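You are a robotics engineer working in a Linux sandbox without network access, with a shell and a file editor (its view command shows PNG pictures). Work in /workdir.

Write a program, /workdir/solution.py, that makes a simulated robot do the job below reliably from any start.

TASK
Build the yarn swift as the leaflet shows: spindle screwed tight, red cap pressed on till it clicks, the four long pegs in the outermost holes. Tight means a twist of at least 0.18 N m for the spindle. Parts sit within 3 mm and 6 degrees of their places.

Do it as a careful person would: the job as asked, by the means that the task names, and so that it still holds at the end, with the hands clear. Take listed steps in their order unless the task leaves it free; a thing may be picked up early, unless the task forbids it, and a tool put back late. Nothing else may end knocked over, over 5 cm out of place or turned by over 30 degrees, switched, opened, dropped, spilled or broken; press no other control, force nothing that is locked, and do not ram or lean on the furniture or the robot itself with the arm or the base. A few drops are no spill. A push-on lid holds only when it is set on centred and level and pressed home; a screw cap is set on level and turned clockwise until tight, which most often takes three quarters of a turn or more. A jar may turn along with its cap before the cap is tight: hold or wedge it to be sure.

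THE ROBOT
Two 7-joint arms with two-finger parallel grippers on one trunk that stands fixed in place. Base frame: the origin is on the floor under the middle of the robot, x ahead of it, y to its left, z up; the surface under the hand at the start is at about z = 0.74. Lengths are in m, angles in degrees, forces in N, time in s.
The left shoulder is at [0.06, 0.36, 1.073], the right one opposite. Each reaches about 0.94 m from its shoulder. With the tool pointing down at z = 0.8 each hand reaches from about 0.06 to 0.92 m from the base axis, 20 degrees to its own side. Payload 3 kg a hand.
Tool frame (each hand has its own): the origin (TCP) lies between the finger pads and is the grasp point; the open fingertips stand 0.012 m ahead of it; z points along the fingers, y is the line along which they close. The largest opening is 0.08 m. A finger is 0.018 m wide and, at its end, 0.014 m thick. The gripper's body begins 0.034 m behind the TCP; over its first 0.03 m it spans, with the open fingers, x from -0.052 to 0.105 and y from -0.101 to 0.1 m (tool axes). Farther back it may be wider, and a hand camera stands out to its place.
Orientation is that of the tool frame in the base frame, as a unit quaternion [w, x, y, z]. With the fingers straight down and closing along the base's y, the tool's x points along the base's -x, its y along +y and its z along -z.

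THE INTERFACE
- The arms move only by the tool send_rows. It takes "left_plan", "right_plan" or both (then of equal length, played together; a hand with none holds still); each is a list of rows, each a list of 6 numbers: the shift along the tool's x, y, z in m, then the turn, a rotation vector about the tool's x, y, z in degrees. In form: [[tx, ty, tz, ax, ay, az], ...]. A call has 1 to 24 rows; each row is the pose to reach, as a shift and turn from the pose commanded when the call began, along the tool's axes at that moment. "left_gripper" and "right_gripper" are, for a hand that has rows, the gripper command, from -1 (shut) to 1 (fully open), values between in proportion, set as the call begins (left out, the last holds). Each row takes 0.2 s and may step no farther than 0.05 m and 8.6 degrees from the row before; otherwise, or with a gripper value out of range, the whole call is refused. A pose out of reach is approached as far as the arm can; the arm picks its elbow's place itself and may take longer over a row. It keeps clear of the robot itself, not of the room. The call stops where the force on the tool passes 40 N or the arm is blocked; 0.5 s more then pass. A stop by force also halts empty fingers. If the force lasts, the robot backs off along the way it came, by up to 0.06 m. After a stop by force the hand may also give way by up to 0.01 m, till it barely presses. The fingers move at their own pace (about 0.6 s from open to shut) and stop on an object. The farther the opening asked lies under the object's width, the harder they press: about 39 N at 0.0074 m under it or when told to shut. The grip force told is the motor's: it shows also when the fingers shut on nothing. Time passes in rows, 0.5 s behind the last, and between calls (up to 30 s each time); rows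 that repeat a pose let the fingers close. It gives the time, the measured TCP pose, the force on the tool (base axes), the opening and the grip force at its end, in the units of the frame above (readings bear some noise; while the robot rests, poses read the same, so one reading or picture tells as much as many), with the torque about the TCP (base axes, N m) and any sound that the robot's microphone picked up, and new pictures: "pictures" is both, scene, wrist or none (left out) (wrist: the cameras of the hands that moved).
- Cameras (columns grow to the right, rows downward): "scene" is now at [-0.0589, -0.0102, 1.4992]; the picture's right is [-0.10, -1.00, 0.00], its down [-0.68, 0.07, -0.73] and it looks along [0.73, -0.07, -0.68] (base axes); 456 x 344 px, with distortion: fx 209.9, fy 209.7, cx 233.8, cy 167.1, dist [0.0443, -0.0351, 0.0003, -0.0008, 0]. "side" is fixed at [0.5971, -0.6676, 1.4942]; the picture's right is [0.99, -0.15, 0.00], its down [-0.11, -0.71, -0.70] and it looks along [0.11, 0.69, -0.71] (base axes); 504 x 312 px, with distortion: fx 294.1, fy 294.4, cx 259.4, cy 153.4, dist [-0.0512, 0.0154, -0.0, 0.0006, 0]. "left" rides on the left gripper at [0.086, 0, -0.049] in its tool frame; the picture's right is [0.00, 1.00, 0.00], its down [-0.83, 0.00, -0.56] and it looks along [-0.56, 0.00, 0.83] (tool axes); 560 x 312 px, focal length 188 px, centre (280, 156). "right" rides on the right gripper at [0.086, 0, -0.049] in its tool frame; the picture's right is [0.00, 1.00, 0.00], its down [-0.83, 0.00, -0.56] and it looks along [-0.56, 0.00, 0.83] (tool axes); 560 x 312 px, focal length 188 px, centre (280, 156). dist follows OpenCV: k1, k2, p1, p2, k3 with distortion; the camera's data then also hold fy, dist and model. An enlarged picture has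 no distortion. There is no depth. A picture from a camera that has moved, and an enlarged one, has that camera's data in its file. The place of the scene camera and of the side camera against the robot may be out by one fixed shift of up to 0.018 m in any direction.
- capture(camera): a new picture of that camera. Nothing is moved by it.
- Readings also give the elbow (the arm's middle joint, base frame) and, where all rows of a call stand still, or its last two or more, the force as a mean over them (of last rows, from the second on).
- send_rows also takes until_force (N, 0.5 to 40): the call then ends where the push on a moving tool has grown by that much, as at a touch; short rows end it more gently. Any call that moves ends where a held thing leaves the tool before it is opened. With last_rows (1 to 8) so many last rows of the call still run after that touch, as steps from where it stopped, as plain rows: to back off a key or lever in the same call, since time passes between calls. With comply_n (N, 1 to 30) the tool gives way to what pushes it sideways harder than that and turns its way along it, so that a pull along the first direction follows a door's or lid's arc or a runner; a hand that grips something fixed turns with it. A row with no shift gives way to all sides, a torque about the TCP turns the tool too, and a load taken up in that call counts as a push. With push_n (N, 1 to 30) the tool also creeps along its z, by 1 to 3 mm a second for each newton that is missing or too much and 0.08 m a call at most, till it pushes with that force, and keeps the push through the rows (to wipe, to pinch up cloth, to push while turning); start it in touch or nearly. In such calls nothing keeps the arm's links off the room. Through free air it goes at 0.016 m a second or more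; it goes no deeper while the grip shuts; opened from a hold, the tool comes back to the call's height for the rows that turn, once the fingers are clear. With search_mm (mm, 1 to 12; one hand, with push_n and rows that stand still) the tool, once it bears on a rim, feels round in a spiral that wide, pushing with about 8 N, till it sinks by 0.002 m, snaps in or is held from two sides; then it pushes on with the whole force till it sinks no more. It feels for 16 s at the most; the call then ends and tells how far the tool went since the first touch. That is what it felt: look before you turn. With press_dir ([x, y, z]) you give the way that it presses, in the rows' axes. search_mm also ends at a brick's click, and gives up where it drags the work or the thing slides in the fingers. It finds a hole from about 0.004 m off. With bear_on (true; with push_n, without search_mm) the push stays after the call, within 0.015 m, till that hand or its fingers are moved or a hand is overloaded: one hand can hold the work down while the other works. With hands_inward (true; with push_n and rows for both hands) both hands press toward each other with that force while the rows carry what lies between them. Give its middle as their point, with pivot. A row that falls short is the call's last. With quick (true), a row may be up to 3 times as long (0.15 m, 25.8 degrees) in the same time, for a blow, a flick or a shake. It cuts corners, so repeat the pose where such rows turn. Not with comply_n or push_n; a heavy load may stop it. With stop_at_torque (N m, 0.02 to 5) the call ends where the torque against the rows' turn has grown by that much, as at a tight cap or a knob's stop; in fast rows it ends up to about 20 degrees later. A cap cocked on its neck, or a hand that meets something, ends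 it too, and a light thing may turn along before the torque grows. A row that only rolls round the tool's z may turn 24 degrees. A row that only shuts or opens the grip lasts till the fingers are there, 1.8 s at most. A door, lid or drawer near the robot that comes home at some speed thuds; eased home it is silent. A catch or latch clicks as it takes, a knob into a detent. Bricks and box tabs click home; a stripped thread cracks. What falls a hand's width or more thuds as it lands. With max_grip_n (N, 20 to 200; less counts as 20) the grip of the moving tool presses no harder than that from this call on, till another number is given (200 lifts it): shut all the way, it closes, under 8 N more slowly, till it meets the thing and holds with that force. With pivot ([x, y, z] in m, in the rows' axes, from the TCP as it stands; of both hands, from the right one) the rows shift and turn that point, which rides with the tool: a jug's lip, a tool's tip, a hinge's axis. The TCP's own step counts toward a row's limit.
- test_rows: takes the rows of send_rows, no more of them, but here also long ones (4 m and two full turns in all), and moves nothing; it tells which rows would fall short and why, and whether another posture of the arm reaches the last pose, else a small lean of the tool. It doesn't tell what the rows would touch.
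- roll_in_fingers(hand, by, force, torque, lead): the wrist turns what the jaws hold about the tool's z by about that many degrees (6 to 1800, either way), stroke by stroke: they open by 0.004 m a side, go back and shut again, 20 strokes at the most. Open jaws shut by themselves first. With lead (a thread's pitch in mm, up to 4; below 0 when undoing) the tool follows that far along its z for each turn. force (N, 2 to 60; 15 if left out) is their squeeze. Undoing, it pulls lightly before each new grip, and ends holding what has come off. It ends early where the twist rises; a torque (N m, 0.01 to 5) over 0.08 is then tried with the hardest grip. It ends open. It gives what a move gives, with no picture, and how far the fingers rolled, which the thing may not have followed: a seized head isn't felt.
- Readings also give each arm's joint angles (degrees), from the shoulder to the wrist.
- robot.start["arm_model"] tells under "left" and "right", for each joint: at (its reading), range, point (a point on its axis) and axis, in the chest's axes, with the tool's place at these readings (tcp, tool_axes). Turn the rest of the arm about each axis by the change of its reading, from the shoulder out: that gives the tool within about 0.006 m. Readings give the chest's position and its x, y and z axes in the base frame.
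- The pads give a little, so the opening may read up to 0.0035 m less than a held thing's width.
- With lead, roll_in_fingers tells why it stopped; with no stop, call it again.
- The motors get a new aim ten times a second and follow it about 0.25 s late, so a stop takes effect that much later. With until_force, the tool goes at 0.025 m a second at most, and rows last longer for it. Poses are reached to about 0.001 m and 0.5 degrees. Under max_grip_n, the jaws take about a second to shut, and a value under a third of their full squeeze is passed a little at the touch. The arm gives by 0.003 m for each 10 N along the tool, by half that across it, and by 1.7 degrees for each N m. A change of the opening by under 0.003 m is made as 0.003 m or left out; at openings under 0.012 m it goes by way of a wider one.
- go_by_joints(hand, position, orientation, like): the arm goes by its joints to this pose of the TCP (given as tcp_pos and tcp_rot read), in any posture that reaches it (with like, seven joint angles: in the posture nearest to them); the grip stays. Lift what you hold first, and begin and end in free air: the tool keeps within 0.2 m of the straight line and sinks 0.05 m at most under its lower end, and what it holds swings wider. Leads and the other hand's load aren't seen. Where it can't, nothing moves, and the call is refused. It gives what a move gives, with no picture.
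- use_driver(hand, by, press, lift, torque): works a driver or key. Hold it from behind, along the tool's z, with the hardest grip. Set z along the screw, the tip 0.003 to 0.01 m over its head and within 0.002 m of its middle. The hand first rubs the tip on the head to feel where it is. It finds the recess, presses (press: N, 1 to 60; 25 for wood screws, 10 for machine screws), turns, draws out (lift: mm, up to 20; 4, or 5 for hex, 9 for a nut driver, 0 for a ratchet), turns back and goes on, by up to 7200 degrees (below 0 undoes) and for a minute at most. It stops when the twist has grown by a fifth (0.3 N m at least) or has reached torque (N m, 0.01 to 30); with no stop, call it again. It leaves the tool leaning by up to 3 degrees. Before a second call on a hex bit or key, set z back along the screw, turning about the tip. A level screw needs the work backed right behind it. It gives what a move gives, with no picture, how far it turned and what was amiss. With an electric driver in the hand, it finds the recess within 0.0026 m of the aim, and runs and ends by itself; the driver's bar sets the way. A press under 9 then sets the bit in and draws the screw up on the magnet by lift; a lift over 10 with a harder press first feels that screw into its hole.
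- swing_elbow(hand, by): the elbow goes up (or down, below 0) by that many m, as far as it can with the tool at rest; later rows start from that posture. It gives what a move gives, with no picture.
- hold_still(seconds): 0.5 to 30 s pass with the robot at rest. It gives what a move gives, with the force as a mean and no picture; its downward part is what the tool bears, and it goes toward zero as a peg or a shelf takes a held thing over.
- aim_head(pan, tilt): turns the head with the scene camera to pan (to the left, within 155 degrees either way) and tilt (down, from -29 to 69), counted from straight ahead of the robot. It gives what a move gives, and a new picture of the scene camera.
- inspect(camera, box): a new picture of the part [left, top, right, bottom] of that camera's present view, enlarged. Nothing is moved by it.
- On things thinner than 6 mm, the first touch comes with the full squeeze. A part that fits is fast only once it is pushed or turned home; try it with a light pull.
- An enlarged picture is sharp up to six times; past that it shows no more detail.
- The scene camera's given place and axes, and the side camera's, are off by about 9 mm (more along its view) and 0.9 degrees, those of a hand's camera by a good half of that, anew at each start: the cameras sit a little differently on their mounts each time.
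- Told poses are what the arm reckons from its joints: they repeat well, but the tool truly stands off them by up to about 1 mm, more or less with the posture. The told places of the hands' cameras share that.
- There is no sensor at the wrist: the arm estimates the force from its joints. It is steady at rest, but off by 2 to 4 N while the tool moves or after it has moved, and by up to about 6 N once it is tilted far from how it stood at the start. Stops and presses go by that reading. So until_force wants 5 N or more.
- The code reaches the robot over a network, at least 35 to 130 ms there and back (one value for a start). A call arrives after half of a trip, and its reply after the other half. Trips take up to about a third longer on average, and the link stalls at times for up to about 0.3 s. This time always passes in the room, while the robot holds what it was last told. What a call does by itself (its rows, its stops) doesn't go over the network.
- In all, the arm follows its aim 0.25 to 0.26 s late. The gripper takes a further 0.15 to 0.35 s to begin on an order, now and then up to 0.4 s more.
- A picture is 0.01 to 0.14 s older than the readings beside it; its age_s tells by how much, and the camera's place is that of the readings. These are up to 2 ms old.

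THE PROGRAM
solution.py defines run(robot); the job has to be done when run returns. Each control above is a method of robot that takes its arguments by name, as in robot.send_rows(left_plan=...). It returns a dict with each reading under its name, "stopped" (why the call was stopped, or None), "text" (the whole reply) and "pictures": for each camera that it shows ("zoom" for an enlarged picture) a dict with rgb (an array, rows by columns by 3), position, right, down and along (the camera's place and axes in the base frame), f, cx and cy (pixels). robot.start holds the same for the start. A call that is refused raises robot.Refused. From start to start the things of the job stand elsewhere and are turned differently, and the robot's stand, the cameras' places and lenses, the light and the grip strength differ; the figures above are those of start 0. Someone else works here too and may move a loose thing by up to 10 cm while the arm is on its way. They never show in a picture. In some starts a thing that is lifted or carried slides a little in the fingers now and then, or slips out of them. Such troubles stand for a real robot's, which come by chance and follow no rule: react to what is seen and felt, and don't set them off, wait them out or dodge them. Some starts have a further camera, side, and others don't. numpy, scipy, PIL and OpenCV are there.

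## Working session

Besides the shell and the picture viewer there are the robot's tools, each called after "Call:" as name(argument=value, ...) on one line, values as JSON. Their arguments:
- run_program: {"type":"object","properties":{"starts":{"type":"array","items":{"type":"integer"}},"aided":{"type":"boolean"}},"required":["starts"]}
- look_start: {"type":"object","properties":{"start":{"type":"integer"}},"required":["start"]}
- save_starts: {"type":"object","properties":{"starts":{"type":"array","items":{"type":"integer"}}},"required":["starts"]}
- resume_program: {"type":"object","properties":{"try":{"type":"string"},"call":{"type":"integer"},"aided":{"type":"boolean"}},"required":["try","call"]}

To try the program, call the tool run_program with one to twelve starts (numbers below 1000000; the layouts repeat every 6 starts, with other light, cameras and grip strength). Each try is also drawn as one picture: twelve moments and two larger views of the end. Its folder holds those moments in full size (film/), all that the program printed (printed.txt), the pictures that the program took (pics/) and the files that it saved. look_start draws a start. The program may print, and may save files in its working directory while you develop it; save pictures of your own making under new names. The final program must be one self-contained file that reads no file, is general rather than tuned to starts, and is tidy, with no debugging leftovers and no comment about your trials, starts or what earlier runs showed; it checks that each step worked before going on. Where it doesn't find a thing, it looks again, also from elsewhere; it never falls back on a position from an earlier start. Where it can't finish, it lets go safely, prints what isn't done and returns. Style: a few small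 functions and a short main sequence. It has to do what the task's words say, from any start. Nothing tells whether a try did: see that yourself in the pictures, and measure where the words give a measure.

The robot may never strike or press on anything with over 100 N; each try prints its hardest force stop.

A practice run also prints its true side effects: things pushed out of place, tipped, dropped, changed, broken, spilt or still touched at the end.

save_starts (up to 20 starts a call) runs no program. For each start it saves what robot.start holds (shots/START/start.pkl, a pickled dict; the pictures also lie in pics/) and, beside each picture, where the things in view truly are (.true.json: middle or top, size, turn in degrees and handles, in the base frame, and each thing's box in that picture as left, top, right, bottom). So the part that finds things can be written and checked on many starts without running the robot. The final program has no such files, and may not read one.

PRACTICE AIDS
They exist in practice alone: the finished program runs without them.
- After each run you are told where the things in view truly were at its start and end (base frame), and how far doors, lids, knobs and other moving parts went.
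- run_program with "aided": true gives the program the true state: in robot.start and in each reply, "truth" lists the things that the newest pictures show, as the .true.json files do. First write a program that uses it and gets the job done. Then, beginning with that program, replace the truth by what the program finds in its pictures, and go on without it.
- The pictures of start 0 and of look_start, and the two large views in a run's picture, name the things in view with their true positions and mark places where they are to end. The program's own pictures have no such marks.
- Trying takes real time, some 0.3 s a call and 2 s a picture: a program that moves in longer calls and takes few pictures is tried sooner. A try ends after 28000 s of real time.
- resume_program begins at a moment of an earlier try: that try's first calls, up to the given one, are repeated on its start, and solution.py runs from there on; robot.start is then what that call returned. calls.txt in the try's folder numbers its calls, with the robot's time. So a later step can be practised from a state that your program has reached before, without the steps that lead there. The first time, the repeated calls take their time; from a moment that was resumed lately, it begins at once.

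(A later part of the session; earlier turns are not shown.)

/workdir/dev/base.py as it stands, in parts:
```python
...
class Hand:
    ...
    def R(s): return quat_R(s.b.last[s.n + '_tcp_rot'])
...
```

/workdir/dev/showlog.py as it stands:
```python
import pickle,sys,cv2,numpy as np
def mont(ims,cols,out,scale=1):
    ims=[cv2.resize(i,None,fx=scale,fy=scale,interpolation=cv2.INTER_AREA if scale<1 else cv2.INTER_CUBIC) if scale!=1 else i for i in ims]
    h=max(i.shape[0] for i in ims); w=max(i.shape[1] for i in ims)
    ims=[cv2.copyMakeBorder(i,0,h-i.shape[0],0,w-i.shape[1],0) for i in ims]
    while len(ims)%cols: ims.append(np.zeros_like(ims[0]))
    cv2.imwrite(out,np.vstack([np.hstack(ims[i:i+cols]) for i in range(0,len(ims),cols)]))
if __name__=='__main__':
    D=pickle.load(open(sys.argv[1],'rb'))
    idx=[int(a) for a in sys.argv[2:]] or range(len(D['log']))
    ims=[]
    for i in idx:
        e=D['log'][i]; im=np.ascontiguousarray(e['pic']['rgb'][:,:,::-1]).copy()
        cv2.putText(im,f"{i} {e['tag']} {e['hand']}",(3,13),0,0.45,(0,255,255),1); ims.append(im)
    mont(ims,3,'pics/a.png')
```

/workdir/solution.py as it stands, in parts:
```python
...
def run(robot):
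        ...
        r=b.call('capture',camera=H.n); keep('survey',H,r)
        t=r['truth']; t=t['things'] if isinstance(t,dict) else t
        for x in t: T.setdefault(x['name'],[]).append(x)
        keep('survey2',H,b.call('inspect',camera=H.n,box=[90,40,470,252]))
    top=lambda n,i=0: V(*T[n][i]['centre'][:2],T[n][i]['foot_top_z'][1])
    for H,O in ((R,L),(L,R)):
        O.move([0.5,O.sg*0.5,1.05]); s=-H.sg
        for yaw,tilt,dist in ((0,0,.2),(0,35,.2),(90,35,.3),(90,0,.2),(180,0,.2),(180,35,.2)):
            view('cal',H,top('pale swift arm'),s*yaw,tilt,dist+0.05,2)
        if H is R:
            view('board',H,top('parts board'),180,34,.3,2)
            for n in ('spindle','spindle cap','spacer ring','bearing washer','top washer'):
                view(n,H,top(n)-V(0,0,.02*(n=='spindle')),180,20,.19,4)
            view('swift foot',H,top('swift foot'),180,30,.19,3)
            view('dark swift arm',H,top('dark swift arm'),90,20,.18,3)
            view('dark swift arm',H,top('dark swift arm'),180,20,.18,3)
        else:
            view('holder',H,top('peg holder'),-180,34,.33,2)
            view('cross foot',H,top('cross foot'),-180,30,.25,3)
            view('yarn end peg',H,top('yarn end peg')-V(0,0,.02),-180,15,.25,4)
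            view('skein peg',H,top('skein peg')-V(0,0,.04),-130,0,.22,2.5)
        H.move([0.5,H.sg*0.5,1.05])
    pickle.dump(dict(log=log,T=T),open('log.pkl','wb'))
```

View /workdir/pics/a.png

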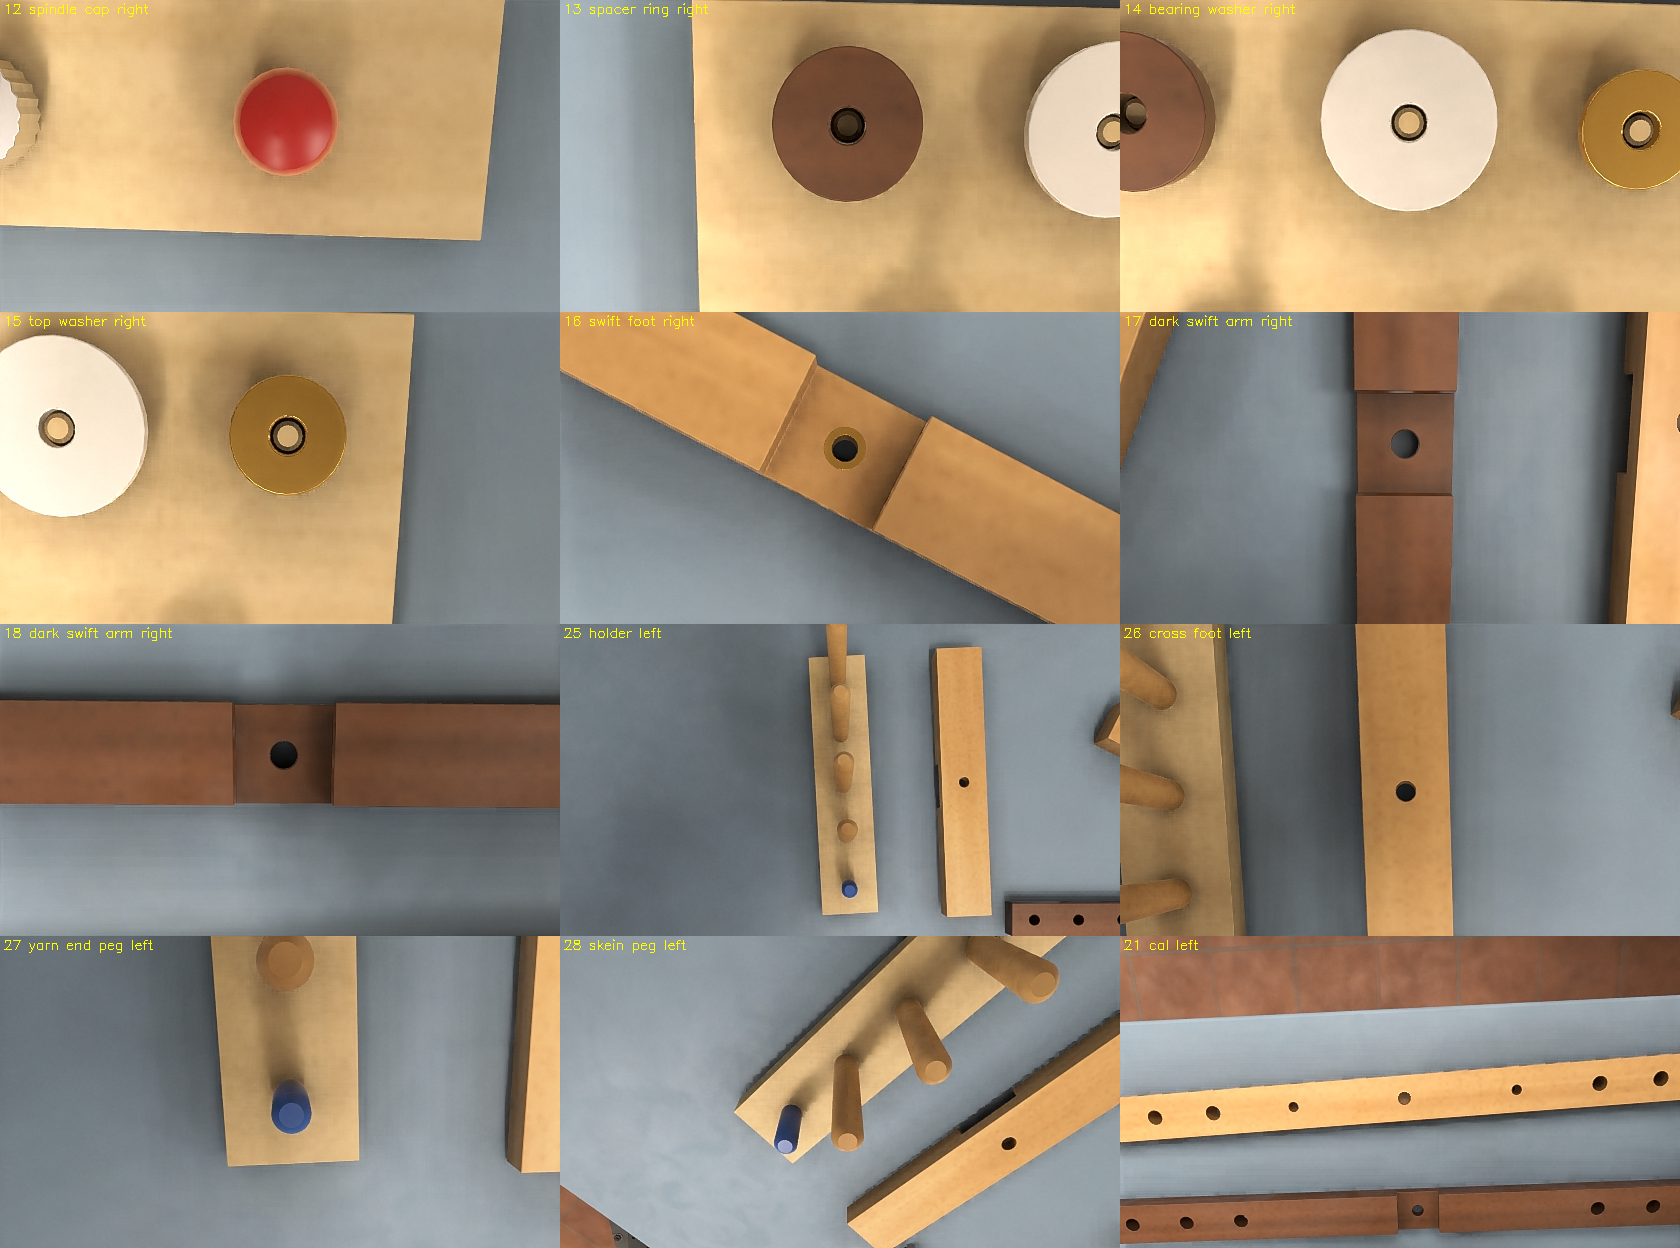

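```bash
cd /workdir; cat > dev/show2.py <<'E'
import pickle,sys,cv2,numpy as np
sys.path.insert(0,'dev')
from showlog import mont
ims=[]
for s in range(6):
    D=pickle.load(open(f'runs/014_start{s}/log.pkl','rb'))
    for i in [int(a) for a in sys.argv[1:]]:
        e=D['log'][i]; im=np.ascontiguousarray(e['pic']['rgb'][:,:,::-1]).copy()
        cv2.putText(im,f"s{s} {i} {e['tag']} {e['hand']}",(3,13),0,0.45,(0,255,255),1); ims.append(im)
mont(ims,len(sys.argv)-1,'pics/a.png',0.85)
E
python dev/show2.py 0 2 10 25
```

```text
(no output)
```

View /workdir/pics/a.png

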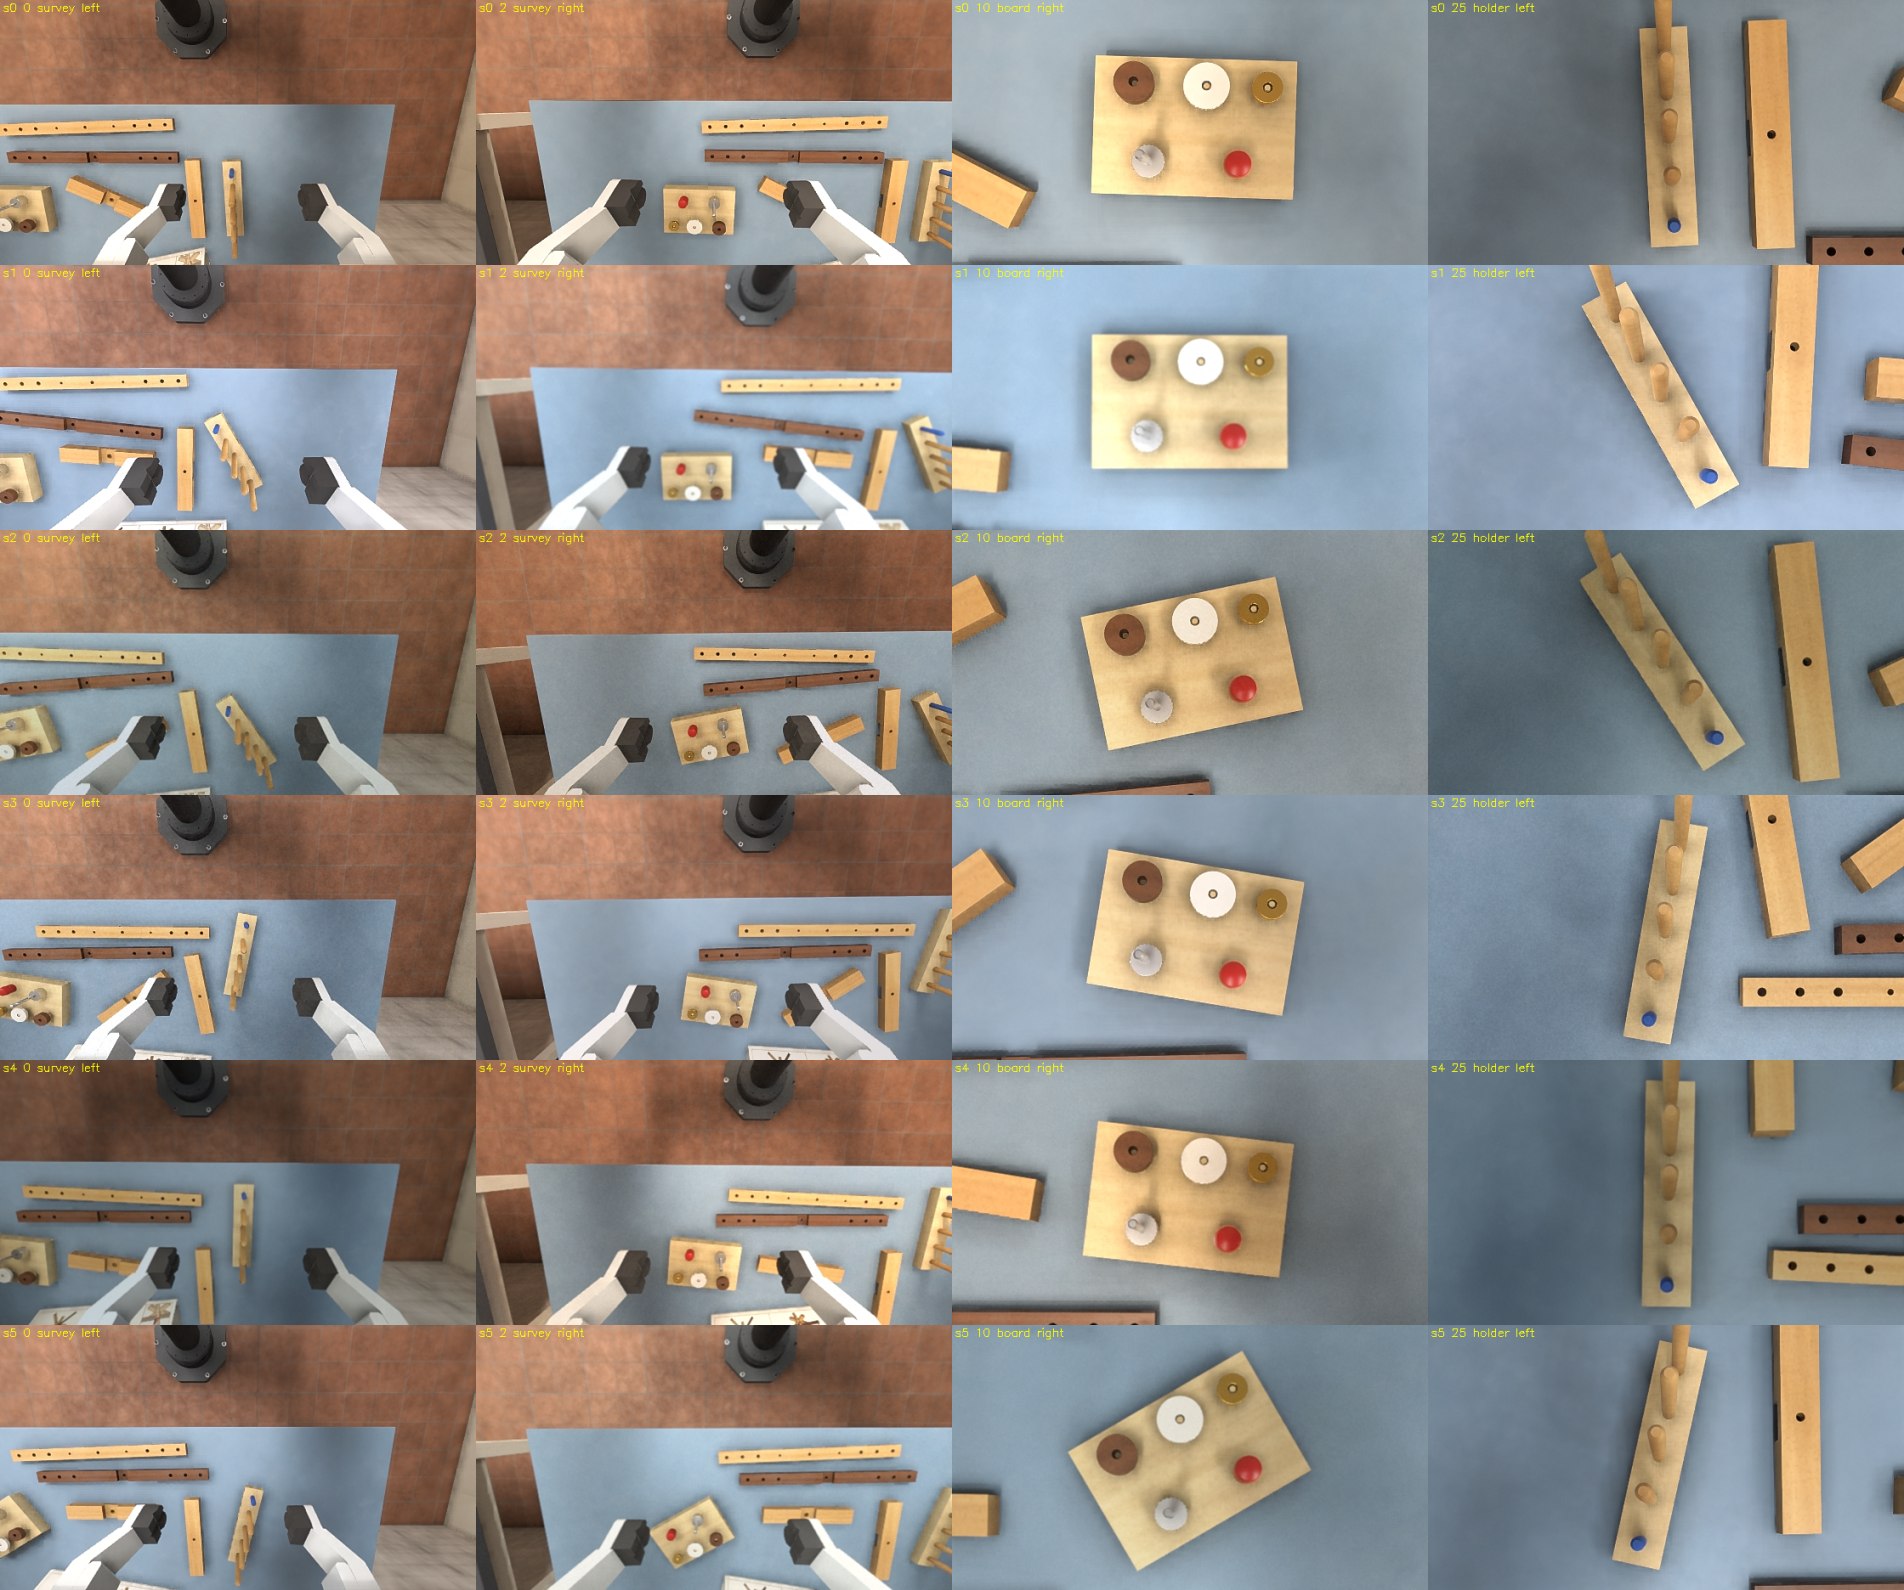

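```bash
cd /workdir; cat > dev/vis.py <<'E'
import numpy as np, cv2
from scipy.spatial.transform import Rotation as Rot
from scipy.optimize import least_squares
np.set_printoptions(precision=4, suppress=True, linewidth=170)
def V(*a): return np.array(a, float)
def rz(d):
    c,s=np.cos(np.radians(d)),np.sin(np.radians(d)); return np.array([[c,-s,0],[s,c,0],[0,0,1.]])
class Pic:
    def __init__(s, pic, mount=np.zeros(6)):
        s.rgb=pic['rgb']; s.img=cv2.GaussianBlur(pic['rgb'].astype(np.float32),(0,0),0.7)
        A=np.c_[pic['right'],pic['down'],pic['along']]; u,_,vt=np.linalg.svd(A); s.A=u@vt
        s.p=V(*pic['position']); s.f=pic['f']; s.c=V(pic['cx'],pic['cy'])-0.5
        s.set(mount)
    def set(s,m):
        s.R=s.A@Rot.from_rotvec(m[3:6]).as_matrix(); s.eye=s.p+s.A@m[:3]
    def px(s,P):
        d=(P-s.eye)@s.R
        return d[...,:2]/np.maximum(d[...,2:],1e-3)*s.f+s.c
    def at(s,uv,z):
        d=np.concatenate([(np.asarray(uv,float)-s.c)/s.f,np.ones(np.shape(uv)[:-1]+(1,))],-1)@s.R.T
        return s.eye+d*((z-s.eye[2])/d[...,2:])
    def sample(s,uv):
        uv=uv.astype(np.float32)
        return cv2.remap(s.img,uv[...,0],uv[...,1],cv2.INTER_CUBIC,borderMode=cv2.BORDER_REPLICATE)
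    def edges(s,P,T,w):
        u=s.px(P); t=s.px(P+T*1e-4)-u; t/=np.linalg.norm(t,axis=1)[:,None]+1e-12; n=np.c_[t[:,1],-t[:,0]]
        k=np.arange(-w-1.5,w+1.51,0.5)
        prof=sum(s.sample(u[:,None]+n[:,None]*k[:,None]+t[:,None]*o) for o in (-1,0,1))/3
        g=np.linalg.norm(prof[:,4:]-prof[:,:-4],axis=2)/2; k=k[2:-2]
        sc=g*np.exp(-0.5*(k/w)**2)
        peak=(g[:,1:-1]>=g[:,2:])&(g[:,1:-1]>=g[:,:-2])
        j=np.argmax(sc[:,1:-1]*peak,1)+1; i=np.arange(len(u))
        a,b,c=g[i,j-1],g[i,j],g[i,j+1]
        off=k[j]+0.25*(a-c)/np.minimum(a-2*b+c,-1e-6)
        h,wd=s.img.shape[:2]
        ok=peak.any(1)&(b>3)&(u[:,0]>3)&(u[:,0]<wd-4)&(u[:,1]>3)&(u[:,1]<h-4)
        return u+n*off[:,None],n,ok,b
def circle(c,r,n=24):
    a=np.arange(n)*2*np.pi/n; e=np.c_[np.cos(a),np.sin(a),0*a]
    return V(*c)+r*e,np.c_[-e[:,1],e[:,0],0*a]
def line(a,b,n=12):
    a,b=V(*a),V(*b); f=(np.arange(n)+.5)/n
    return a+f[:,None]*(b-a),np.tile((b-a)/np.linalg.norm(b-a),(n,1))
def join(*e): return np.vstack([x[0] for x in e]),np.vstack([x[1] for x in e])
def place(e,p,yaw): R=rz(yaw); return e[0]@R.T+p,e[1]@R.T
def draw(pic,P,scale=2,col=(0,255,0),im=None):
    if im is None: im=cv2.resize(np.ascontiguousarray(pic.rgb[:,:,::-1]),None,fx=scale,fy=scale,interpolation=cv2.INTER_CUBIC)
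    for u in pic.px(P):
        if abs(u).max()<3000: cv2.circle(im,tuple(np.round(((u+.5)*scale-.5)*8).astype(int).tolist()),6,col,-1,cv2.LINE_AA,3)
    return im
E
cat > dev/t_cal.py <<'E'
import sys,pickle; sys.path.insert(0,'dev')
from vis import *
from showlog import mont
def holes(pic,C,r):
    # centre of each hole by a circle fit on the plane
    out=[]
    for c,rr in zip(C,r):
        u=pic.px(c)
        if not(12<u[0]<548 and 12<u[1]<300): out.append(None); continue
        # coarse: darkest disc nearby
        g=np.mgrid[-10:10.1:.7,-10:10.1:.7].reshape(2,-1).T*1e-3; g=np.c_[g,0*g[:,0]]+c
        e=circle((0,0,0),1,16)[0]
        I=pic.sample(pic.px(g[:,None]+e*rr*.75)); O=pic.sample(pic.px(g[:,None]+e*rr*1.3))
        sc=np.sqrt(np.maximum(O[...,0]-I[...,0],0)).mean(1); x=np.r_[g[sc.argmax()][:2],rr]
        for w in (2.5,1.5,1.5):
            q,n,ok,b=pic.edges(*circle((x[0],x[1],c[2]),x[2],32),w); Q=pic.at(q[ok],c[2])[:,:2]
            if ok.sum()<16: break
            x=least_squares(lambda x:(np.linalg.norm(Q-x[:2],axis=1)-x[2])*1e3,x,loss='cauchy',f_scale=.15,x_scale=1e-3).x
        res=np.abs(np.linalg.norm(Q-x[:2],axis=1)-x[2])
        out.append((pic.px(V(x[0],x[1],c[2])),x[2],np.median(res)) if ok.sum()>=16 and np.median(res)<2e-4 else None)
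    return out
S=V(-.21,-.17,-.13,-.075,0,.075,.13,.17,.21); RR=V(5,5,5,3.5,4.5,3.5,5,5,5)*1e-3
for st in range(6):
  D=pickle.load(open(f'runs/014_start{st}/log.pkl','rb')); T=D['T']
  tp,td=T['pale swift arm'][0],T['dark swift arm'][0]
  for hand in ('right','left'):
    x0=V(*tp['centre'][:2],tp['yaw'],*td['centre'][:2],td['yaw'])
    def pts(x): return np.vstack([V(x[0],x[1],.756)+S[:,None]*rz(x[2])[:,0],V(x[3],x[4],.756)+S[[0,1,2,6,7,8],None]*rz(x[5])[:,0]])
    pics=[Pic(e['pic']) for e in D['log'] if e['tag']=='cal' and e['hand']==hand]
    obs=[]
    for vi,p in enumerate(pics):
        for i,h in enumerate(holes(p,pts(x0),np.r_[RR,[.005]*6])):
            if h: obs.append((vi,i,*h[0],h[1],h[2]))
    obs=np.array(obs)
    def res(x):
        P=pts(x[6:]); r=[]
        for vi,p in enumerate(pics):
            p.set(x[:6]); o=obs[obs[:,0]==vi]; r.append((p.px(P[o[:,1].astype(int)])-o[:,2:4]))
        return np.vstack(r).ravel()
    f=least_squares(res,np.r_[np.zeros(6),x0],loss='soft_l1',f_scale=.5,x_scale=[1e-3]*3+[3e-3]*3+[1e-3,1e-3,.2]*2)
    r=res(f.x).reshape(-1,2)
    print(st,hand,len(obs),'t',f.x[:3]*1e3,'rot',np.degrees(f.x[3:6]),'obj err',((f.x[6:]-x0)*[1e3,1e3,1,1e3,1e3,1]).round(2),'rms',r.std().round(2))
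    print('    per view',[tuple(r[obs[:,0]==vi].mean(0).round(1).tolist()) for vi in range(6)], 'radii',[np.round(np.median(obs[np.isin(obs[:,1],k),4])*1e3,2) for k in ([0,1,2,6,7,8],[3,5],[4])])
E
python dev/t_cal.py
```

```text
0 right 49 t [0.2659 5.6403 8.3281] rot [-0.184  -0.3984 -0.2824] obj err [-0.26 -0.4  -0.18 -0.08  0.33 -0.35] rms 3.1
    per view [(0.1, 0.3), (-0.3, -0.6), (0.1, 0.2), (0.1, 0.3), (0.1, 0.2), (-0.6, -3.2)] radii [np.float64(4.93), np.float64(3.33), np.float64(4.35)]
0 left 50 t [ -2.6951  -2.9661 -13.2618] rot [-0.299  -0.0552  0.0736] obj err [-0.34  1.04 -0.16 -0.17  1.79 -0.38] rms 0.34
    per view [(0.1, 0.3), (0.4, -0.2), (-0.5, -0.3), (0.2, 0.4), (-0.1, 0.4), (0.0, -0.2)] radii [np.float64(4.56), np.float64(3.08), np.float64(4.01)]
1 right 43 t [-0.0106  2.8647 -2.2672] rot [ 0.7693  0.4009 -0.7209] obj err [ 1.49 -0.24  0.22  1.83 -0.62 -0.45] rms 0.37
    per view [(0.1, -0.7), (-0.1, 0.4), (-0.1, 0.4), (0.2, -0.3), (-0.2, -0.2), (0.1, 0.2)] radii [np.float64(4.4), np.float64(2.8), np.float64(3.87)]
1 left 38 t [ 2.3266 -0.6606  7.5331] rot [-0.1393  0.7107 -0.069 ] obj err [ 0.51  0.39  0.35  0.83  0.51 -0.35] rms 0.22
    per view [(0.0, -0.1), (0.2, -0.2), (0.0, 0.2), (-0.1, 0.5), (-0.1, 0.2), (-0.0, -0.4)] radii [np.float64(4.93), np.float64(3.37), np.float64(4.37)]
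2 right 49 t [-2.6897  0.7109  4.0218] rot [-0.1478  0.3485  0.4227] obj err [0.82 0.45 0.5  0.55 0.32 0.61] rms 0.12
    per view [(-0.1, -0.1), (0.0, 0.2), (0.2, 0.1), (0.1, -0.1), (-0.0, 0.0), (-0.0, -0.1)] radii [np.float64(4.86), np.float64(3.29), np.float64(4.27)]
2 left 50 t [5.1086 0.5239 1.9699] rot [ 0.0088 -0.1551  0.1799] obj err [ 0.51  0.65 -0.07  0.46 -0.23  0.04] rms 0.2
    per view [(0.0, -0.1), (0.0, 0.0), (-0.1, -0.0), (0.3, 0.2), (0.1, 0.3), (-0.2, -0.1)] radii [np.float64(4.77), np.float64(3.22), np.float64(4.2)]
3 right 56 t [-6.5249 -0.9902  1.1657] rot [-0.0176  0.5857  0.5422] obj err [-0.56 -2.28 -0.3  -0.06 -2.39  0.13] rms 0.68
    per view [(0.3, -0.9), (-0.3, 0.2), (0.0, 0.3), (0.2, -0.3), (-0.4, -0.9), (0.1, 1.3)] radii [np.float64(4.77), np.float64(3.23), np.float64(4.19)]
3 left 54 t [  4.0157  -0.6773 -10.5011] rot [-0.0277 -0.6607  0.1956] obj err [ 0.66 -1.   -0.48  0.72 -1.4  -0.17] rms 0.34
    per view [(-0.1, 0.5), (-0.0, -0.4), (0.1, -0.2), (0.2, 0.3), (-0.1, 0.4), (-0.0, -0.6)] radii [np.float64(4.56), np.float64(3.09), np.float64(4.03)]
4 right 54 t [-0.8772 -2.2547  0.453 ] rot [ 0.2535  0.5295 -0.3107] obj err [ 0.63 -0.76  0.37  0.49 -0.92 -0.06] rms 0.16
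    per view [(0.0, -0.1), (0.2, 0.1), (-0.1, 0.1), (0.1, -0.4), (-0.1, -0.0), (0.0, 0.1)] radii [np.float64(4.64), np.float64(3.09), np.float64(4.12)]
4 left 53 t [-2.7946 -2.2261 -3.2224] rot [-0.5673  0.23   -0.4957] obj err [-0.42  1.42  0.44 -0.47  1.35  0.  ] rms 0.4
    per view [(-0.2, 0.7), (-0.0, -0.3), (0.2, -0.3), (0.3, 0.4), (-0.0, 0.5), (-0.1, -0.5)] radii [np.float64(4.56), np.float64(3.04), np.float64(4.05)]
5 right 53 t [-2.3879 -3.1268  6.2102] rot [-0.3582  0.2742  0.1678] obj err [-0.57 -0.12  0.15 -0.35 -0.44 -0.1 ] rms 0.26
    per view [(0.1, 0.2), (-0.2, -0.3), (0.2, 0.1), (-0.1, 0.3), (0.2, 0.2), (-0.0, -0.3)] radii [np.float64(4.73), np.float64(3.1), np.float64(4.17)]
5 left 50 t [ 8.4467  0.4259 -6.6421] rot [-0.6271  0.038  -0.5598] obj err [-0.42  1.14  0.71 -0.81  1.35  0.49] rms 0.22
    per view [(-0.2, 0.0), (0.1, -0.1), (0.3, 0.1), (-0.2, 0.2), (0.0, 0.1), (-0.1, -0.2)] radii [np.float64(4.6), np.float64(3.1), np.float64(4.06)]
```

```bash
cd /workdir; cat dev/kin.py | head -40; python -c "
import pickle
S=pickle.load(open('shots/0/start.pkl','rb'))
print(S.keys()); print(S['arm_model'])"
```

```text
import pickle, numpy as np
s=pickle.load(open('shots/0/start.pkl','rb'))
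for side in ('left','right'):
    m=s['arm_model'][side]; P=np.array(m['point']); A=np.array(m['axis'])
    print(side, np.linalg.norm(P[3]-P[0]), np.linalg.norm(P[4]-P[3]), np.array(m['tcp'])-P[5])
dict_keys(['stopped', 'text', 'time', 'left_tcp_pos', 'left_tcp_rot', 'left_wrist_force', 'left_ft_torque', 'left_opening', 'left_gripper_force', 'left_joint angles', 'left_elbow', 'right_tcp_pos', 'right_tcp_rot', 'right_wrist_force', 'right_ft_torque', 'right_opening', 'right_gripper_force', 'right_joint angles', 'right_elbow', 'chest position', 'chest axes', 'head pan, tilt', 'pictures', 'arm_model'])
{'left': {'at': [17.87, 7.79, 4.01, 120.46, -0.69, 51.78, 22.3], 'range': [[-164.0, 164.0], [-99.0, 99.0], [-164.0, 164.0], [6.0, 174.0], [-164.0, 164.0], [-33.0, 179.0], [-209.0, 119.0]], 'point': [[0.06, 0.36, 0.0], [0.06, 0.36, 0.0], [0.1008, 0.3469, 0.3131], [0.1766, 0.3163, 0.3019], [0.5034, 0.1836, 0.1292], [0.5034, 0.1836, 0.1292], [0.5848, 0.1502, 0.0221]], 'axis': [[0.0, 0.0, -1.0], [0.3069, 0.9518, 0.0], [-0.129, 0.0416, -0.9908], [0.3721, 0.9282, -0.0095], [-0.727, 0.2978, 0.6187], [0.379, 0.9254, 0.0], [0.0, 0.0, 1.0]], 'slides': [False, False, False, False, False, False, False], 'tcp': [0.5848, 0.1502, -0.0779], 'tool_axes': [[-1.0, -0.0005, 0.0], [-0.0005, 1.0, 0.0], [0.0, 0.0, -1.0]]}, 'right': {'at': [1.11, -12.73, 4.79, 137.08, 1.3, 55.62, 5.04], 'range': [[-164.0, 164.0], [-99.0, 99.0], [-164.0, 164.0], [6.0, 174.0], [-164.0, 164.0], [-33.0, 179.0], [-209.0, 119.0]], 'point': [[0.06, -0.36, 0.0], [0.06, -0.36, 0.0], [-0.0096, -0.3613, 0.3082], [0.0704, -0.3529, 0.3263], [0.4323, -0.319, 0.1775], [0.4323, -0.319, 0.1775], [0.5199, -0.3112, 0.0705]], 'axis': [[0.0, 0.0, 1.0], [-0.0194, 0.9998, 0.0], [-0.2203, -0.0043, 0.9754], [-0.1007, 0.9947, -0.0184], [0.822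, 0.0728, -0.5648], [-0.088, 0.9961, 0.0003], [-0.0002, 0.0003, -1.0]], 'slides': [False, False, False, False, False, False, False], 'tcp': [0.5199, -0.3112, -0.0295], 'tool_axes': [[-1.0, -0.0001, 0.0002], [-0.0001, 1.0, 0.0003], [-0.0002, 0.0003, -1.0]]}}
```

```bash
cd /workdir; cat > dev/t_cal2.py <<'E'
exec(open('dev/t_cal.py').read().split("for st in range(6):")[0])
def chain(m,q):
    R,t=np.eye(3),np.zeros(3); A=[];P=[]
    for a,p,d in zip(np.array(m['axis']),np.array(m['point']),np.array(q)-m['at']):
        A.append(R@a); P.append(R@p+t)
        Q=Rot.from_rotvec(a*np.radians(d)).as_matrix(); t=t+R@(p-Q@p); R=R@Q
    return np.array(A),np.array(P)+V(0,0,1.073),R@m['tcp']+t+V(0,0,1.073)
for st in range(6):
  D=pickle.load(open(f'runs/014_start{st}/log.pkl','rb')); T=D['T']; AM=pickle.load(open(f'shots/{st}/start.pkl','rb'))['arm_model']
  tp,td=T['pale swift arm'][0],T['dark swift arm'][0]
  for hand in ('right','left'):
    x0=V(*tp['centre'][:2],tp['yaw'],*td['centre'][:2],td['yaw'])
    def pts(x): return np.vstack([V(x[0],x[1],.756)+S[:,None]*rz(x[2])[:,0],V(x[3],x[4],.756)+S[[0,1,2,6,7,8],None]*rz(x[5])[:,0]])
    E=[e for e in D['log'] if e['tag']=='cal' and e['hand']==hand]
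    pics=[Pic(e['pic']) for e in E]; ch=[chain(AM[hand],e['q']) for e in E]
    obs=[]
    for vi,p in enumerate(pics):
        for i,h in enumerate(holes(p,pts(x0),np.r_[RR,[.005]*6])):
            if h: obs.append((vi,i,*h[0],h[1],h[2]))
    obs=np.array(obs)
    def res(x,w):
        P=pts(x[6:12]); r=[]
        for vi,p in enumerate(pics):
            p.set(x[:6]); A,C,_=ch[vi]; dq=x[12:19]
            p.eye=p.eye+(np.cross(A,p.eye-C)*dq[:,None]).sum(0); p.R=Rot.from_rotvec(dq@A).as_matrix()@p.R
            o=obs[obs[:,0]==vi]; r.append((p.px(P[o[:,1].astype(int)])-o[:,2:4]))
        return np.r_[np.vstack(r).ravel(),x[12:19]*w]
    out=[]
    for w in (1e5,0.1/0.002):
        f=least_squares(res,np.r_[np.zeros(6),x0,np.zeros(7)],args=(w,),loss='soft_l1',f_scale=.3,x_scale=[1e-3]*3+[3e-3]*3+[1e-3,1e-3,.2]*2+[1e-3]*7)
        r=res(f.x,w)[:-7].reshape(-1,2)
        print(st,hand,'t',(f.x[:3]*1e3).round(1),'rot',np.degrees(f.x[3:6]).round(2),'obj err',((f.x[6:12]-x0)*[1e3,1e3,1,1e3,1e3,1]).round(1),'med',np.median(abs(r)).round(2),np.degrees(f.x[12:]).round(2))
E
python dev/t_cal2.py
```

```text
0 right t [0.2 5.5 8.3] rot [-0.21 -0.38 -0.3 ] obj err [-0.3 -0.4 -0.2 -0.1  0.4 -0.3] med 0.2 [ 0. -0. -0. -0. -0.  0. -0.]
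0 right t [0.  5.5 8.2] rot [-0.27 -0.32 -0.38] obj err [ 0.4 -2.1 -0.1  0.7 -1.4 -0.2] med 0.11 [-0.    0.02 -0.12 -0.04 -0.09  0.06 -0.03]
0 left t [ -2.7  -2.9 -13.2] rot [-0.29 -0.05  0.06] obj err [-0.3  1.  -0.1 -0.2  1.8 -0.4] med 0.25 [ 0. -0. -0. -0.  0.  0. -0.]
0 left t [ -2.7  -3.2 -12. ] rot [-0.24 -0.05  0.17] obj err [ 0.6  0.6 -0.2  0.9  1.2 -0.4] med 0.09 [-0.   -0.11 -0.03  0.    0.04 -0.06 -0.02]
1 right t [-0.   3.1 -2.2] rot [ 0.81  0.4  -0.73] obj err [ 1.5 -0.3  0.2  1.8 -0.6 -0.4] med 0.19 [ 0.  0.  0.  0. -0. -0. -0.]
1 right t [ 0.   1.7 -3.5] rot [ 0.44  0.39 -0.64] obj err [ 0.5 -0.   0.2  0.4 -0.5 -0.5] med 0.06 [-0.    0.11  0.07  0.01 -0.01  0.04  0.  ]
1 left t [ 2.3 -0.7  7.5] rot [-0.15  0.71 -0.07] obj err [ 0.5  0.4  0.4  0.8  0.5 -0.3] med 0.14 [ 0. -0.  0. -0. -0.  0. -0.]
1 left t [ 2.5 -0.8  7.8] rot [-0.17  0.66 -0.02] obj err [-0.   0.4  0.2 -0.1  0.1 -0.5] med 0.08 [ 0.   -0.04  0.06  0.03 -0.05  0.07 -0.02]
2 right t [-2.7  0.7  4. ] rot [-0.15  0.35  0.42] obj err [0.8 0.5 0.5 0.5 0.3 0.6] med 0.09 [0. 0. 0. 0. 0. 0. 0.]
2 right t [-2.7  0.9  3.7] rot [-0.15  0.35  0.45] obj err [0.8 0.3 0.4 0.5 0.1 0.6] med 0.07 [-0.    0.05 -0.01 -0.03  0.    0.02  0.01]
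2 left t [5.1 0.5 2. ] rot [ 0.01 -0.16  0.18] obj err [ 0.5  0.7 -0.1  0.5 -0.2  0. ] med 0.15 [ 0. -0. -0.  0.  0.  0.  0.]
2 left t [5.  0.6 1.7] rot [-0.02 -0.02 -0.16] obj err [-0.4  0.4  0.3 -0.6 -0.   0.4] med 0.06 [ 0.01  0.03  0.03 -0.01  0.09  0.06 -0.04]
3 right t [-6.5 -0.8  1.2] rot [0.02 0.58 0.59] obj err [-0.6 -2.3 -0.3 -0.2 -2.4  0.1] med 0.32 [ 0.  0.  0.  0. -0. -0. -0.]
3 right t [-5.6 -2.3  0.7] rot [-0.18  0.4   0.67] obj err [-1.6  0.8 -0.4 -1.4  0.5 -0. ] med 0.07 [ 0.01  0.05  0.13  0.06  0.11 -0.23 -0.04]
3 left t [  4.   -0.7 -10.5] rot [-0.04 -0.66  0.2 ] obj err [ 0.7 -1.  -0.5  0.7 -1.4 -0.2] med 0.23 [ 0. -0. -0. -0.  0.  0. -0.]
3 left t [ 3.9 -0.6 -9.7] rot [ 0.02 -0.63  0.19] obj err [ 1.4 -1.  -0.5  1.5 -1.4 -0.1] med 0.06 [ 0.   -0.05 -0.02 -0.05  0.01  0.02 -0.03]
4 right t [-0.9 -2.3  0.5] rot [ 0.25  0.53 -0.31] obj err [ 0.6 -0.8  0.4  0.5 -0.9 -0.1] med 0.11 [ 0.  0.  0.  0. -0. -0. -0.]
4 right t [-0.9 -2.3  0.2] rot [ 0.24  0.51 -0.21] obj err [ 0.4 -0.7  0.2  0.1 -1.  -0.2] med 0.08 [-0.    0.01  0.01  0.02  0.01  0.    0.03]
4 left t [-2.8 -2.3 -3.2] rot [-0.58  0.23 -0.53] obj err [-0.4  1.4  0.5 -0.4  1.4  0. ] med 0.24 [ 0. -0. -0. -0.  0.  0.  0.]
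4 left t [-2.8 -2.2 -2.4] rot [-0.55  0.2  -0.31] obj err [ 0.5  0.8  0.3  0.3  0.6 -0.1] med 0.09 [ 0.    0.01 -0.02 -0.14  0.06  0.01  0.01]
5 right t [-2.4 -3.1  6.2] rot [-0.35  0.28  0.16] obj err [-0.6 -0.1  0.2 -0.4 -0.4 -0.1] med 0.2 [ 0. -0.  0. -0. -0.  0. -0.]
5 right t [-2.4 -3.2  6.2] rot [-0.41  0.29  0.14] obj err [-0.  -0.8  0.1  0.2 -1.1 -0.1] med 0.13 [ 0.    0.02 -0.06 -0.06 -0.01  0.04 -0.02]
5 left t [ 8.4  0.4 -6.6] rot [-0.63  0.05 -0.58] obj err [-0.4  1.1  0.7 -0.8  1.4  0.5] med 0.15 [ 0. -0.  0. -0. -0.  0. -0.]
5 left t [ 8.7  0.5 -6.5] rot [-0.64 -0.14 -0.14] obj err [-0.3  1.   0.2  0.   0.6 -0.1] med 0.07 [-0.01  0.03  0.04 -0.06 -0.06  0.04 -0.06]
```

```bash
cd /workdir; cat > dev/a_head.py <<'E'
import cv2
import numpy as np
from scipy.optimize import least_squares
from scipy.spatial.transform import Rotation

MM = 0.001
TABLE = 0.74
X, Y, Z = np.eye(3)
CAMERA = np.array([0.086, 0, -0.049])
CAMERA_AXES = np.array([[0, -0.8273, -0.5618], [1, 0, 0], [0, -0.5618, 0.8273]])


class Trouble(Exception):
    """A step did not work."""


# ---------------------------------------------------------------- geometry

def vec(*a):
    return np.array(a, float)


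def norm(v):
    return float(np.linalg.norm(v))


def turn(rotvec):
    return Rotation.from_rotvec(rotvec, degrees=True).as_matrix()


def rotvec(R):
    return Rotation.from_matrix(R).as_rotvec(degrees=True)


def wrap(angle, period=360):
    return (angle + period / 2) % period - period / 2


def heading(v):
    return float(np.degrees(np.arctan2(v[1], v[0])))


def towards(yaw):
    return turn(Z * yaw)[:, 0]


def tool(yaw, tilt=0):
    """Fingers down, the camera on the side opposite to yaw; tilt raises the camera."""
    return turn(Z * yaw) @ turn(Y * (180 - tilt * np.sign(90 - 90) + tilt))


class Pose:
    def __init__(self, p, R=np.eye(3)):
        self.p, self.R = np.array(p, float), R

    def __mul__(self, other):
        return Pose(self.p + self.R @ other.p, self.R @ other.R)

    def __call__(self, points):
        return np.asarray(points, float) @ self.R.T + self.p

    def inverse(self):
        return Pose(-self.R.T @ self.p, self.R.T)

    def moved(self, shift, spin=(0, 0, 0)):
        return Pose(self.p + shift, turn(spin) @ self.R)

    @property
    def yaw(self):
        return heading(self.R[:, 0])

    @property
    def lean(self):
        return float(np.degrees(np.arccos(np.clip(self.R[2, 2], -1, 1))))


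def flat(x, y, z, yaw=0):
    return Pose((x, y, z), turn(Z * yaw))
E
python - <<'E'
import sys; sys.path.insert(0,'/workdir/dev')
import numpy as np
exec(open('/workdir/dev/base.py').read())
for y,t in ((0,25),(180,20)):
    Q=tool(y,t); print(Q[:,2], Q@V(0.086,0,-0.049))
import pickle
D=pickle.load(open('/workdir/runs/014_start0/log.pkl','rb'))
for i in (4,8,11,19):
    e=D['log'][i]; p=e['pic']; print(e['R'].T@(np.array(p['position'])-e['tcp']), (e['R'].T@np.c_[p['right'],p['down'],p['along']]).ravel())
E
```

```text
[-0.4226  0.     -0.9063] [-0.0572  0.      0.0808]
[ 0.342  -0.     -0.9397] [ 0.0641 -0.      0.0755]
[ 0.0857 -0.0004 -0.0491] [ 0.001  -0.8276 -0.5612  1.     -0.0001  0.0021 -0.0017 -0.5612  0.8276]
[ 0.0865  0.0004 -0.0492] [ 0.0006 -0.8262 -0.5632  1.      0.0009 -0.0003  0.0008 -0.5632  0.8262]
[ 0.086   0.0007 -0.0492] [-0.0014 -0.8264 -0.5631  1.      0.0001 -0.0027  0.0023 -0.5631  0.8264]
[ 0.0858  0.0011 -0.0482] [-0.     -0.8273 -0.5618  1.     -0.001   0.0014 -0.0017 -0.5618  0.8273]
```

```bash
cd /workdir; python - <<'E'
import numpy as np, pickle
np.set_printoptions(precision=2, suppress=True, linewidth=170)
from scipy.spatial.transform import Rotation as Rot
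CA=np.array([[0, -0.8273, -0.5618], [1, 0, 0], [0, -0.5618, 0.8273]])
for s in (0,3):
  D=pickle.load(open(f'/workdir/runs/014_start{s}/log.pkl','rb'))
  for i,e in enumerate(D['log']):
    p=e['pic']; A=np.c_[p['right'],p['down'],p['along']]
    if i in (0,1,2,3,4,5,6,7,8,9,13,19,20,27): print(i,e['hand'],(e['R'].T@(np.array(p['position'])-e['tcp']))*1e3, Rot.from_matrix(e['R'].T@A@CA.T).as_rotvec(degrees=True), p['age_s'], p['position'])
for s in (0,3):
  S=pickle.load(open(f'shots/{s}/start.pkl','rb'))
  for h in ('left','right'):
    p=S['pictures'][h]; q=S[h+'_tcp_rot']; R=Rot.from_quat(q[1:]+q[:1]).as_matrix(); print(R.T@(np.array(p['position'])-S[h+'_tcp_pos'])*1e3, p['along'],p['down'])
E
head -12 runs/014_start0/calls.txt | cut -c1-200; ls runs/014_start0/pics | head; cat runs/014_start0/pics/$(ls runs/014_start0/pics | grep zoom.json | head -1)
```

```text
0 left [ 85.75   0.58 -48.22] [-0.11 -0.11 -0.05] 0.106 [0.54 0.3  1.16]
1 left [ 85.84   0.58 -48.18] [-0.12 -0.12 -0.04] 0.096 [0.54 0.3  1.16]
2 right [ 85.95  -0.6  -49.31] [-0.09 -0.04 -0.03] 0.094 [ 0.54 -0.3   1.16]
3 right [ 85.95  -0.6  -49.31] [-0.09 -0.04 -0.03] 0.083 [ 0.54 -0.3   1.16]
4 right [ 85.7   -0.4  -49.07] [-0.1   0.04 -0.06] 0.114 [ 0.5  -0.1   0.99]
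5 right [ 85.57  -0.23 -49.44] [-0.06  0.02 -0.14] 0.103 [ 0.65 -0.1   1.  ]
6 right [ 86.17  -0.67 -49.07] [-0.09  0.01 -0.05] 0.091 [ 0.63 -0.1   1.01]
7 right [ 86.31  -0.41 -49.23] [-0.02 -0.13  0.01] 0.107 [ 0.59 -0.2   0.99]
8 right [ 86.5    0.41 -49.2 ] [ 0.04 -0.1  -0.03] 0.115 [ 0.69 -0.1   0.99]
9 right [ 86.48   0.51 -49.24] [ 0.13 -0.02  0.01] 0.101 [ 0.54 -0.1   1.  ]
13 right [ 86.4    0.51 -48.64] [ 0.2  -0.14  0.03] 0.106 [ 0.88 -0.29  0.97]
19 left [ 85.8    1.14 -48.2 ] [-0.1 -0.   0. ] 0.115 [ 0.5  -0.1   0.99]
20 left [ 85.53   0.48 -48.49] [-0.13 -0.08 -0.05] 0.102 [ 0.58 -0.1   1.  ]
27 left [ 85.96  -0.9  -48.39] [ 0.12 -0.    0.  ] 0.101 [0.75 0.28 1.03]
0 left [ 85.24  -0.9  -47.8 ] [ 0.07 -0.05  0.07] 0.035 [0.54 0.3  1.16]
1 left [ 85.15  -0.9  -47.85] [ 0.07 -0.05  0.08] 0.023 [0.54 0.3  1.16]
2 right [ 86.97  -0.15 -48.91] [-0.04 -0.13 -0.02] 0.03 [ 0.54 -0.3   1.16]
3 right [ 86.97  -0.25 -48.91] [-0.04 -0.13 -0.02] 0.041 [ 0.54 -0.3   1.16]
4 right [ 86.9    0.5  -49.45] [ 0.05 -0.03  0.09] 0.023 [ 0.52 -0.01  0.99]
5 right [ 87.     0.89 -49.13] [ 0.12 -0.05  0.09] 0.041 [ 0.63 -0.01  1.  ]
6 right [ 86.86   0.07 -48.86] [ 0.07 -0.04 -0.02] 0.042 [ 0.63 -0.01  1.  ]
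7 right [ 85.77   0.67 -49.28] [-0.02 -0.   -0.01] 0.028 [ 0.62 -0.1   0.99]
8 right [ 85.2   -0.16 -49.34] [0.01 0.01 0.07] 0.02 [ 0.72 -0.01  0.99]
9 right [ 85.62  -0.41 -49.65] [-0.01 -0.1  -0.05] 0.027 [ 0.57 -0.01  1.  ]
13 right [ 85.69  -0.4  -49.65] [-0.01  0.04 -0.02] 0.037 [ 0.87 -0.24  0.97]
19 left [ 85.8   -0.99 -47.8 ] [ 0.02 -0.07 -0.02] 0.031 [ 0.52 -0.01  0.98]
20 left [ 84.93  -1.35 -48.35] [ 0.11 -0.07  0.03] 0.053 [ 0.63 -0.01  1.  ]
27 left [ 85.66   1.11 -47.36] [-0.08 -0.08  0.07] 0.04 [0.63 0.32 1.03]
[ 86.    0.9 -48.2] [ 0.56  0.   -0.83] [ 0.83 -0.    0.56]
[ 85.5  -0.2 -49.3] [ 0.56  0.   -0.83] [ 0.83 -0.    0.56]
[ 85.8  -1.1 -47.8] [ 0.56  0.   -0.83] [0.83 0.   0.56]
[ 86.9    0.35 -49.15] [ 0.56  0.   -0.83] [0.83 0.   0.56]
1 2.0 s send_rows
2 3.8 s send_rows
3 3.9 s capture
4 3.9 s inspect
5 4.0 s capture
6 4.1 s inspect
7 6.7 s send_rows
8 9.1 s send_rows
9 9.2 s inspect
10 11.5 s send_rows
11 11.6 s inspect
12 12.6 s send_rows
000_left.json
000_left.png
000_right.json
000_right.png
000_scene.json
000_scene.png
000_side.json
000_side.png
003_left.json
003_left.png
{"position": [0.5425, 0.3004, 1.1599], "right": [-0.0013, 1.0, 0.0045], "down": [0.9868, 0.0006, 0.1623], "along": [0.1623, 0.0047, -0.9868], "f": 276.5, "cx": 280.0, "cy": 170.7, "age_s": 0.096}
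```

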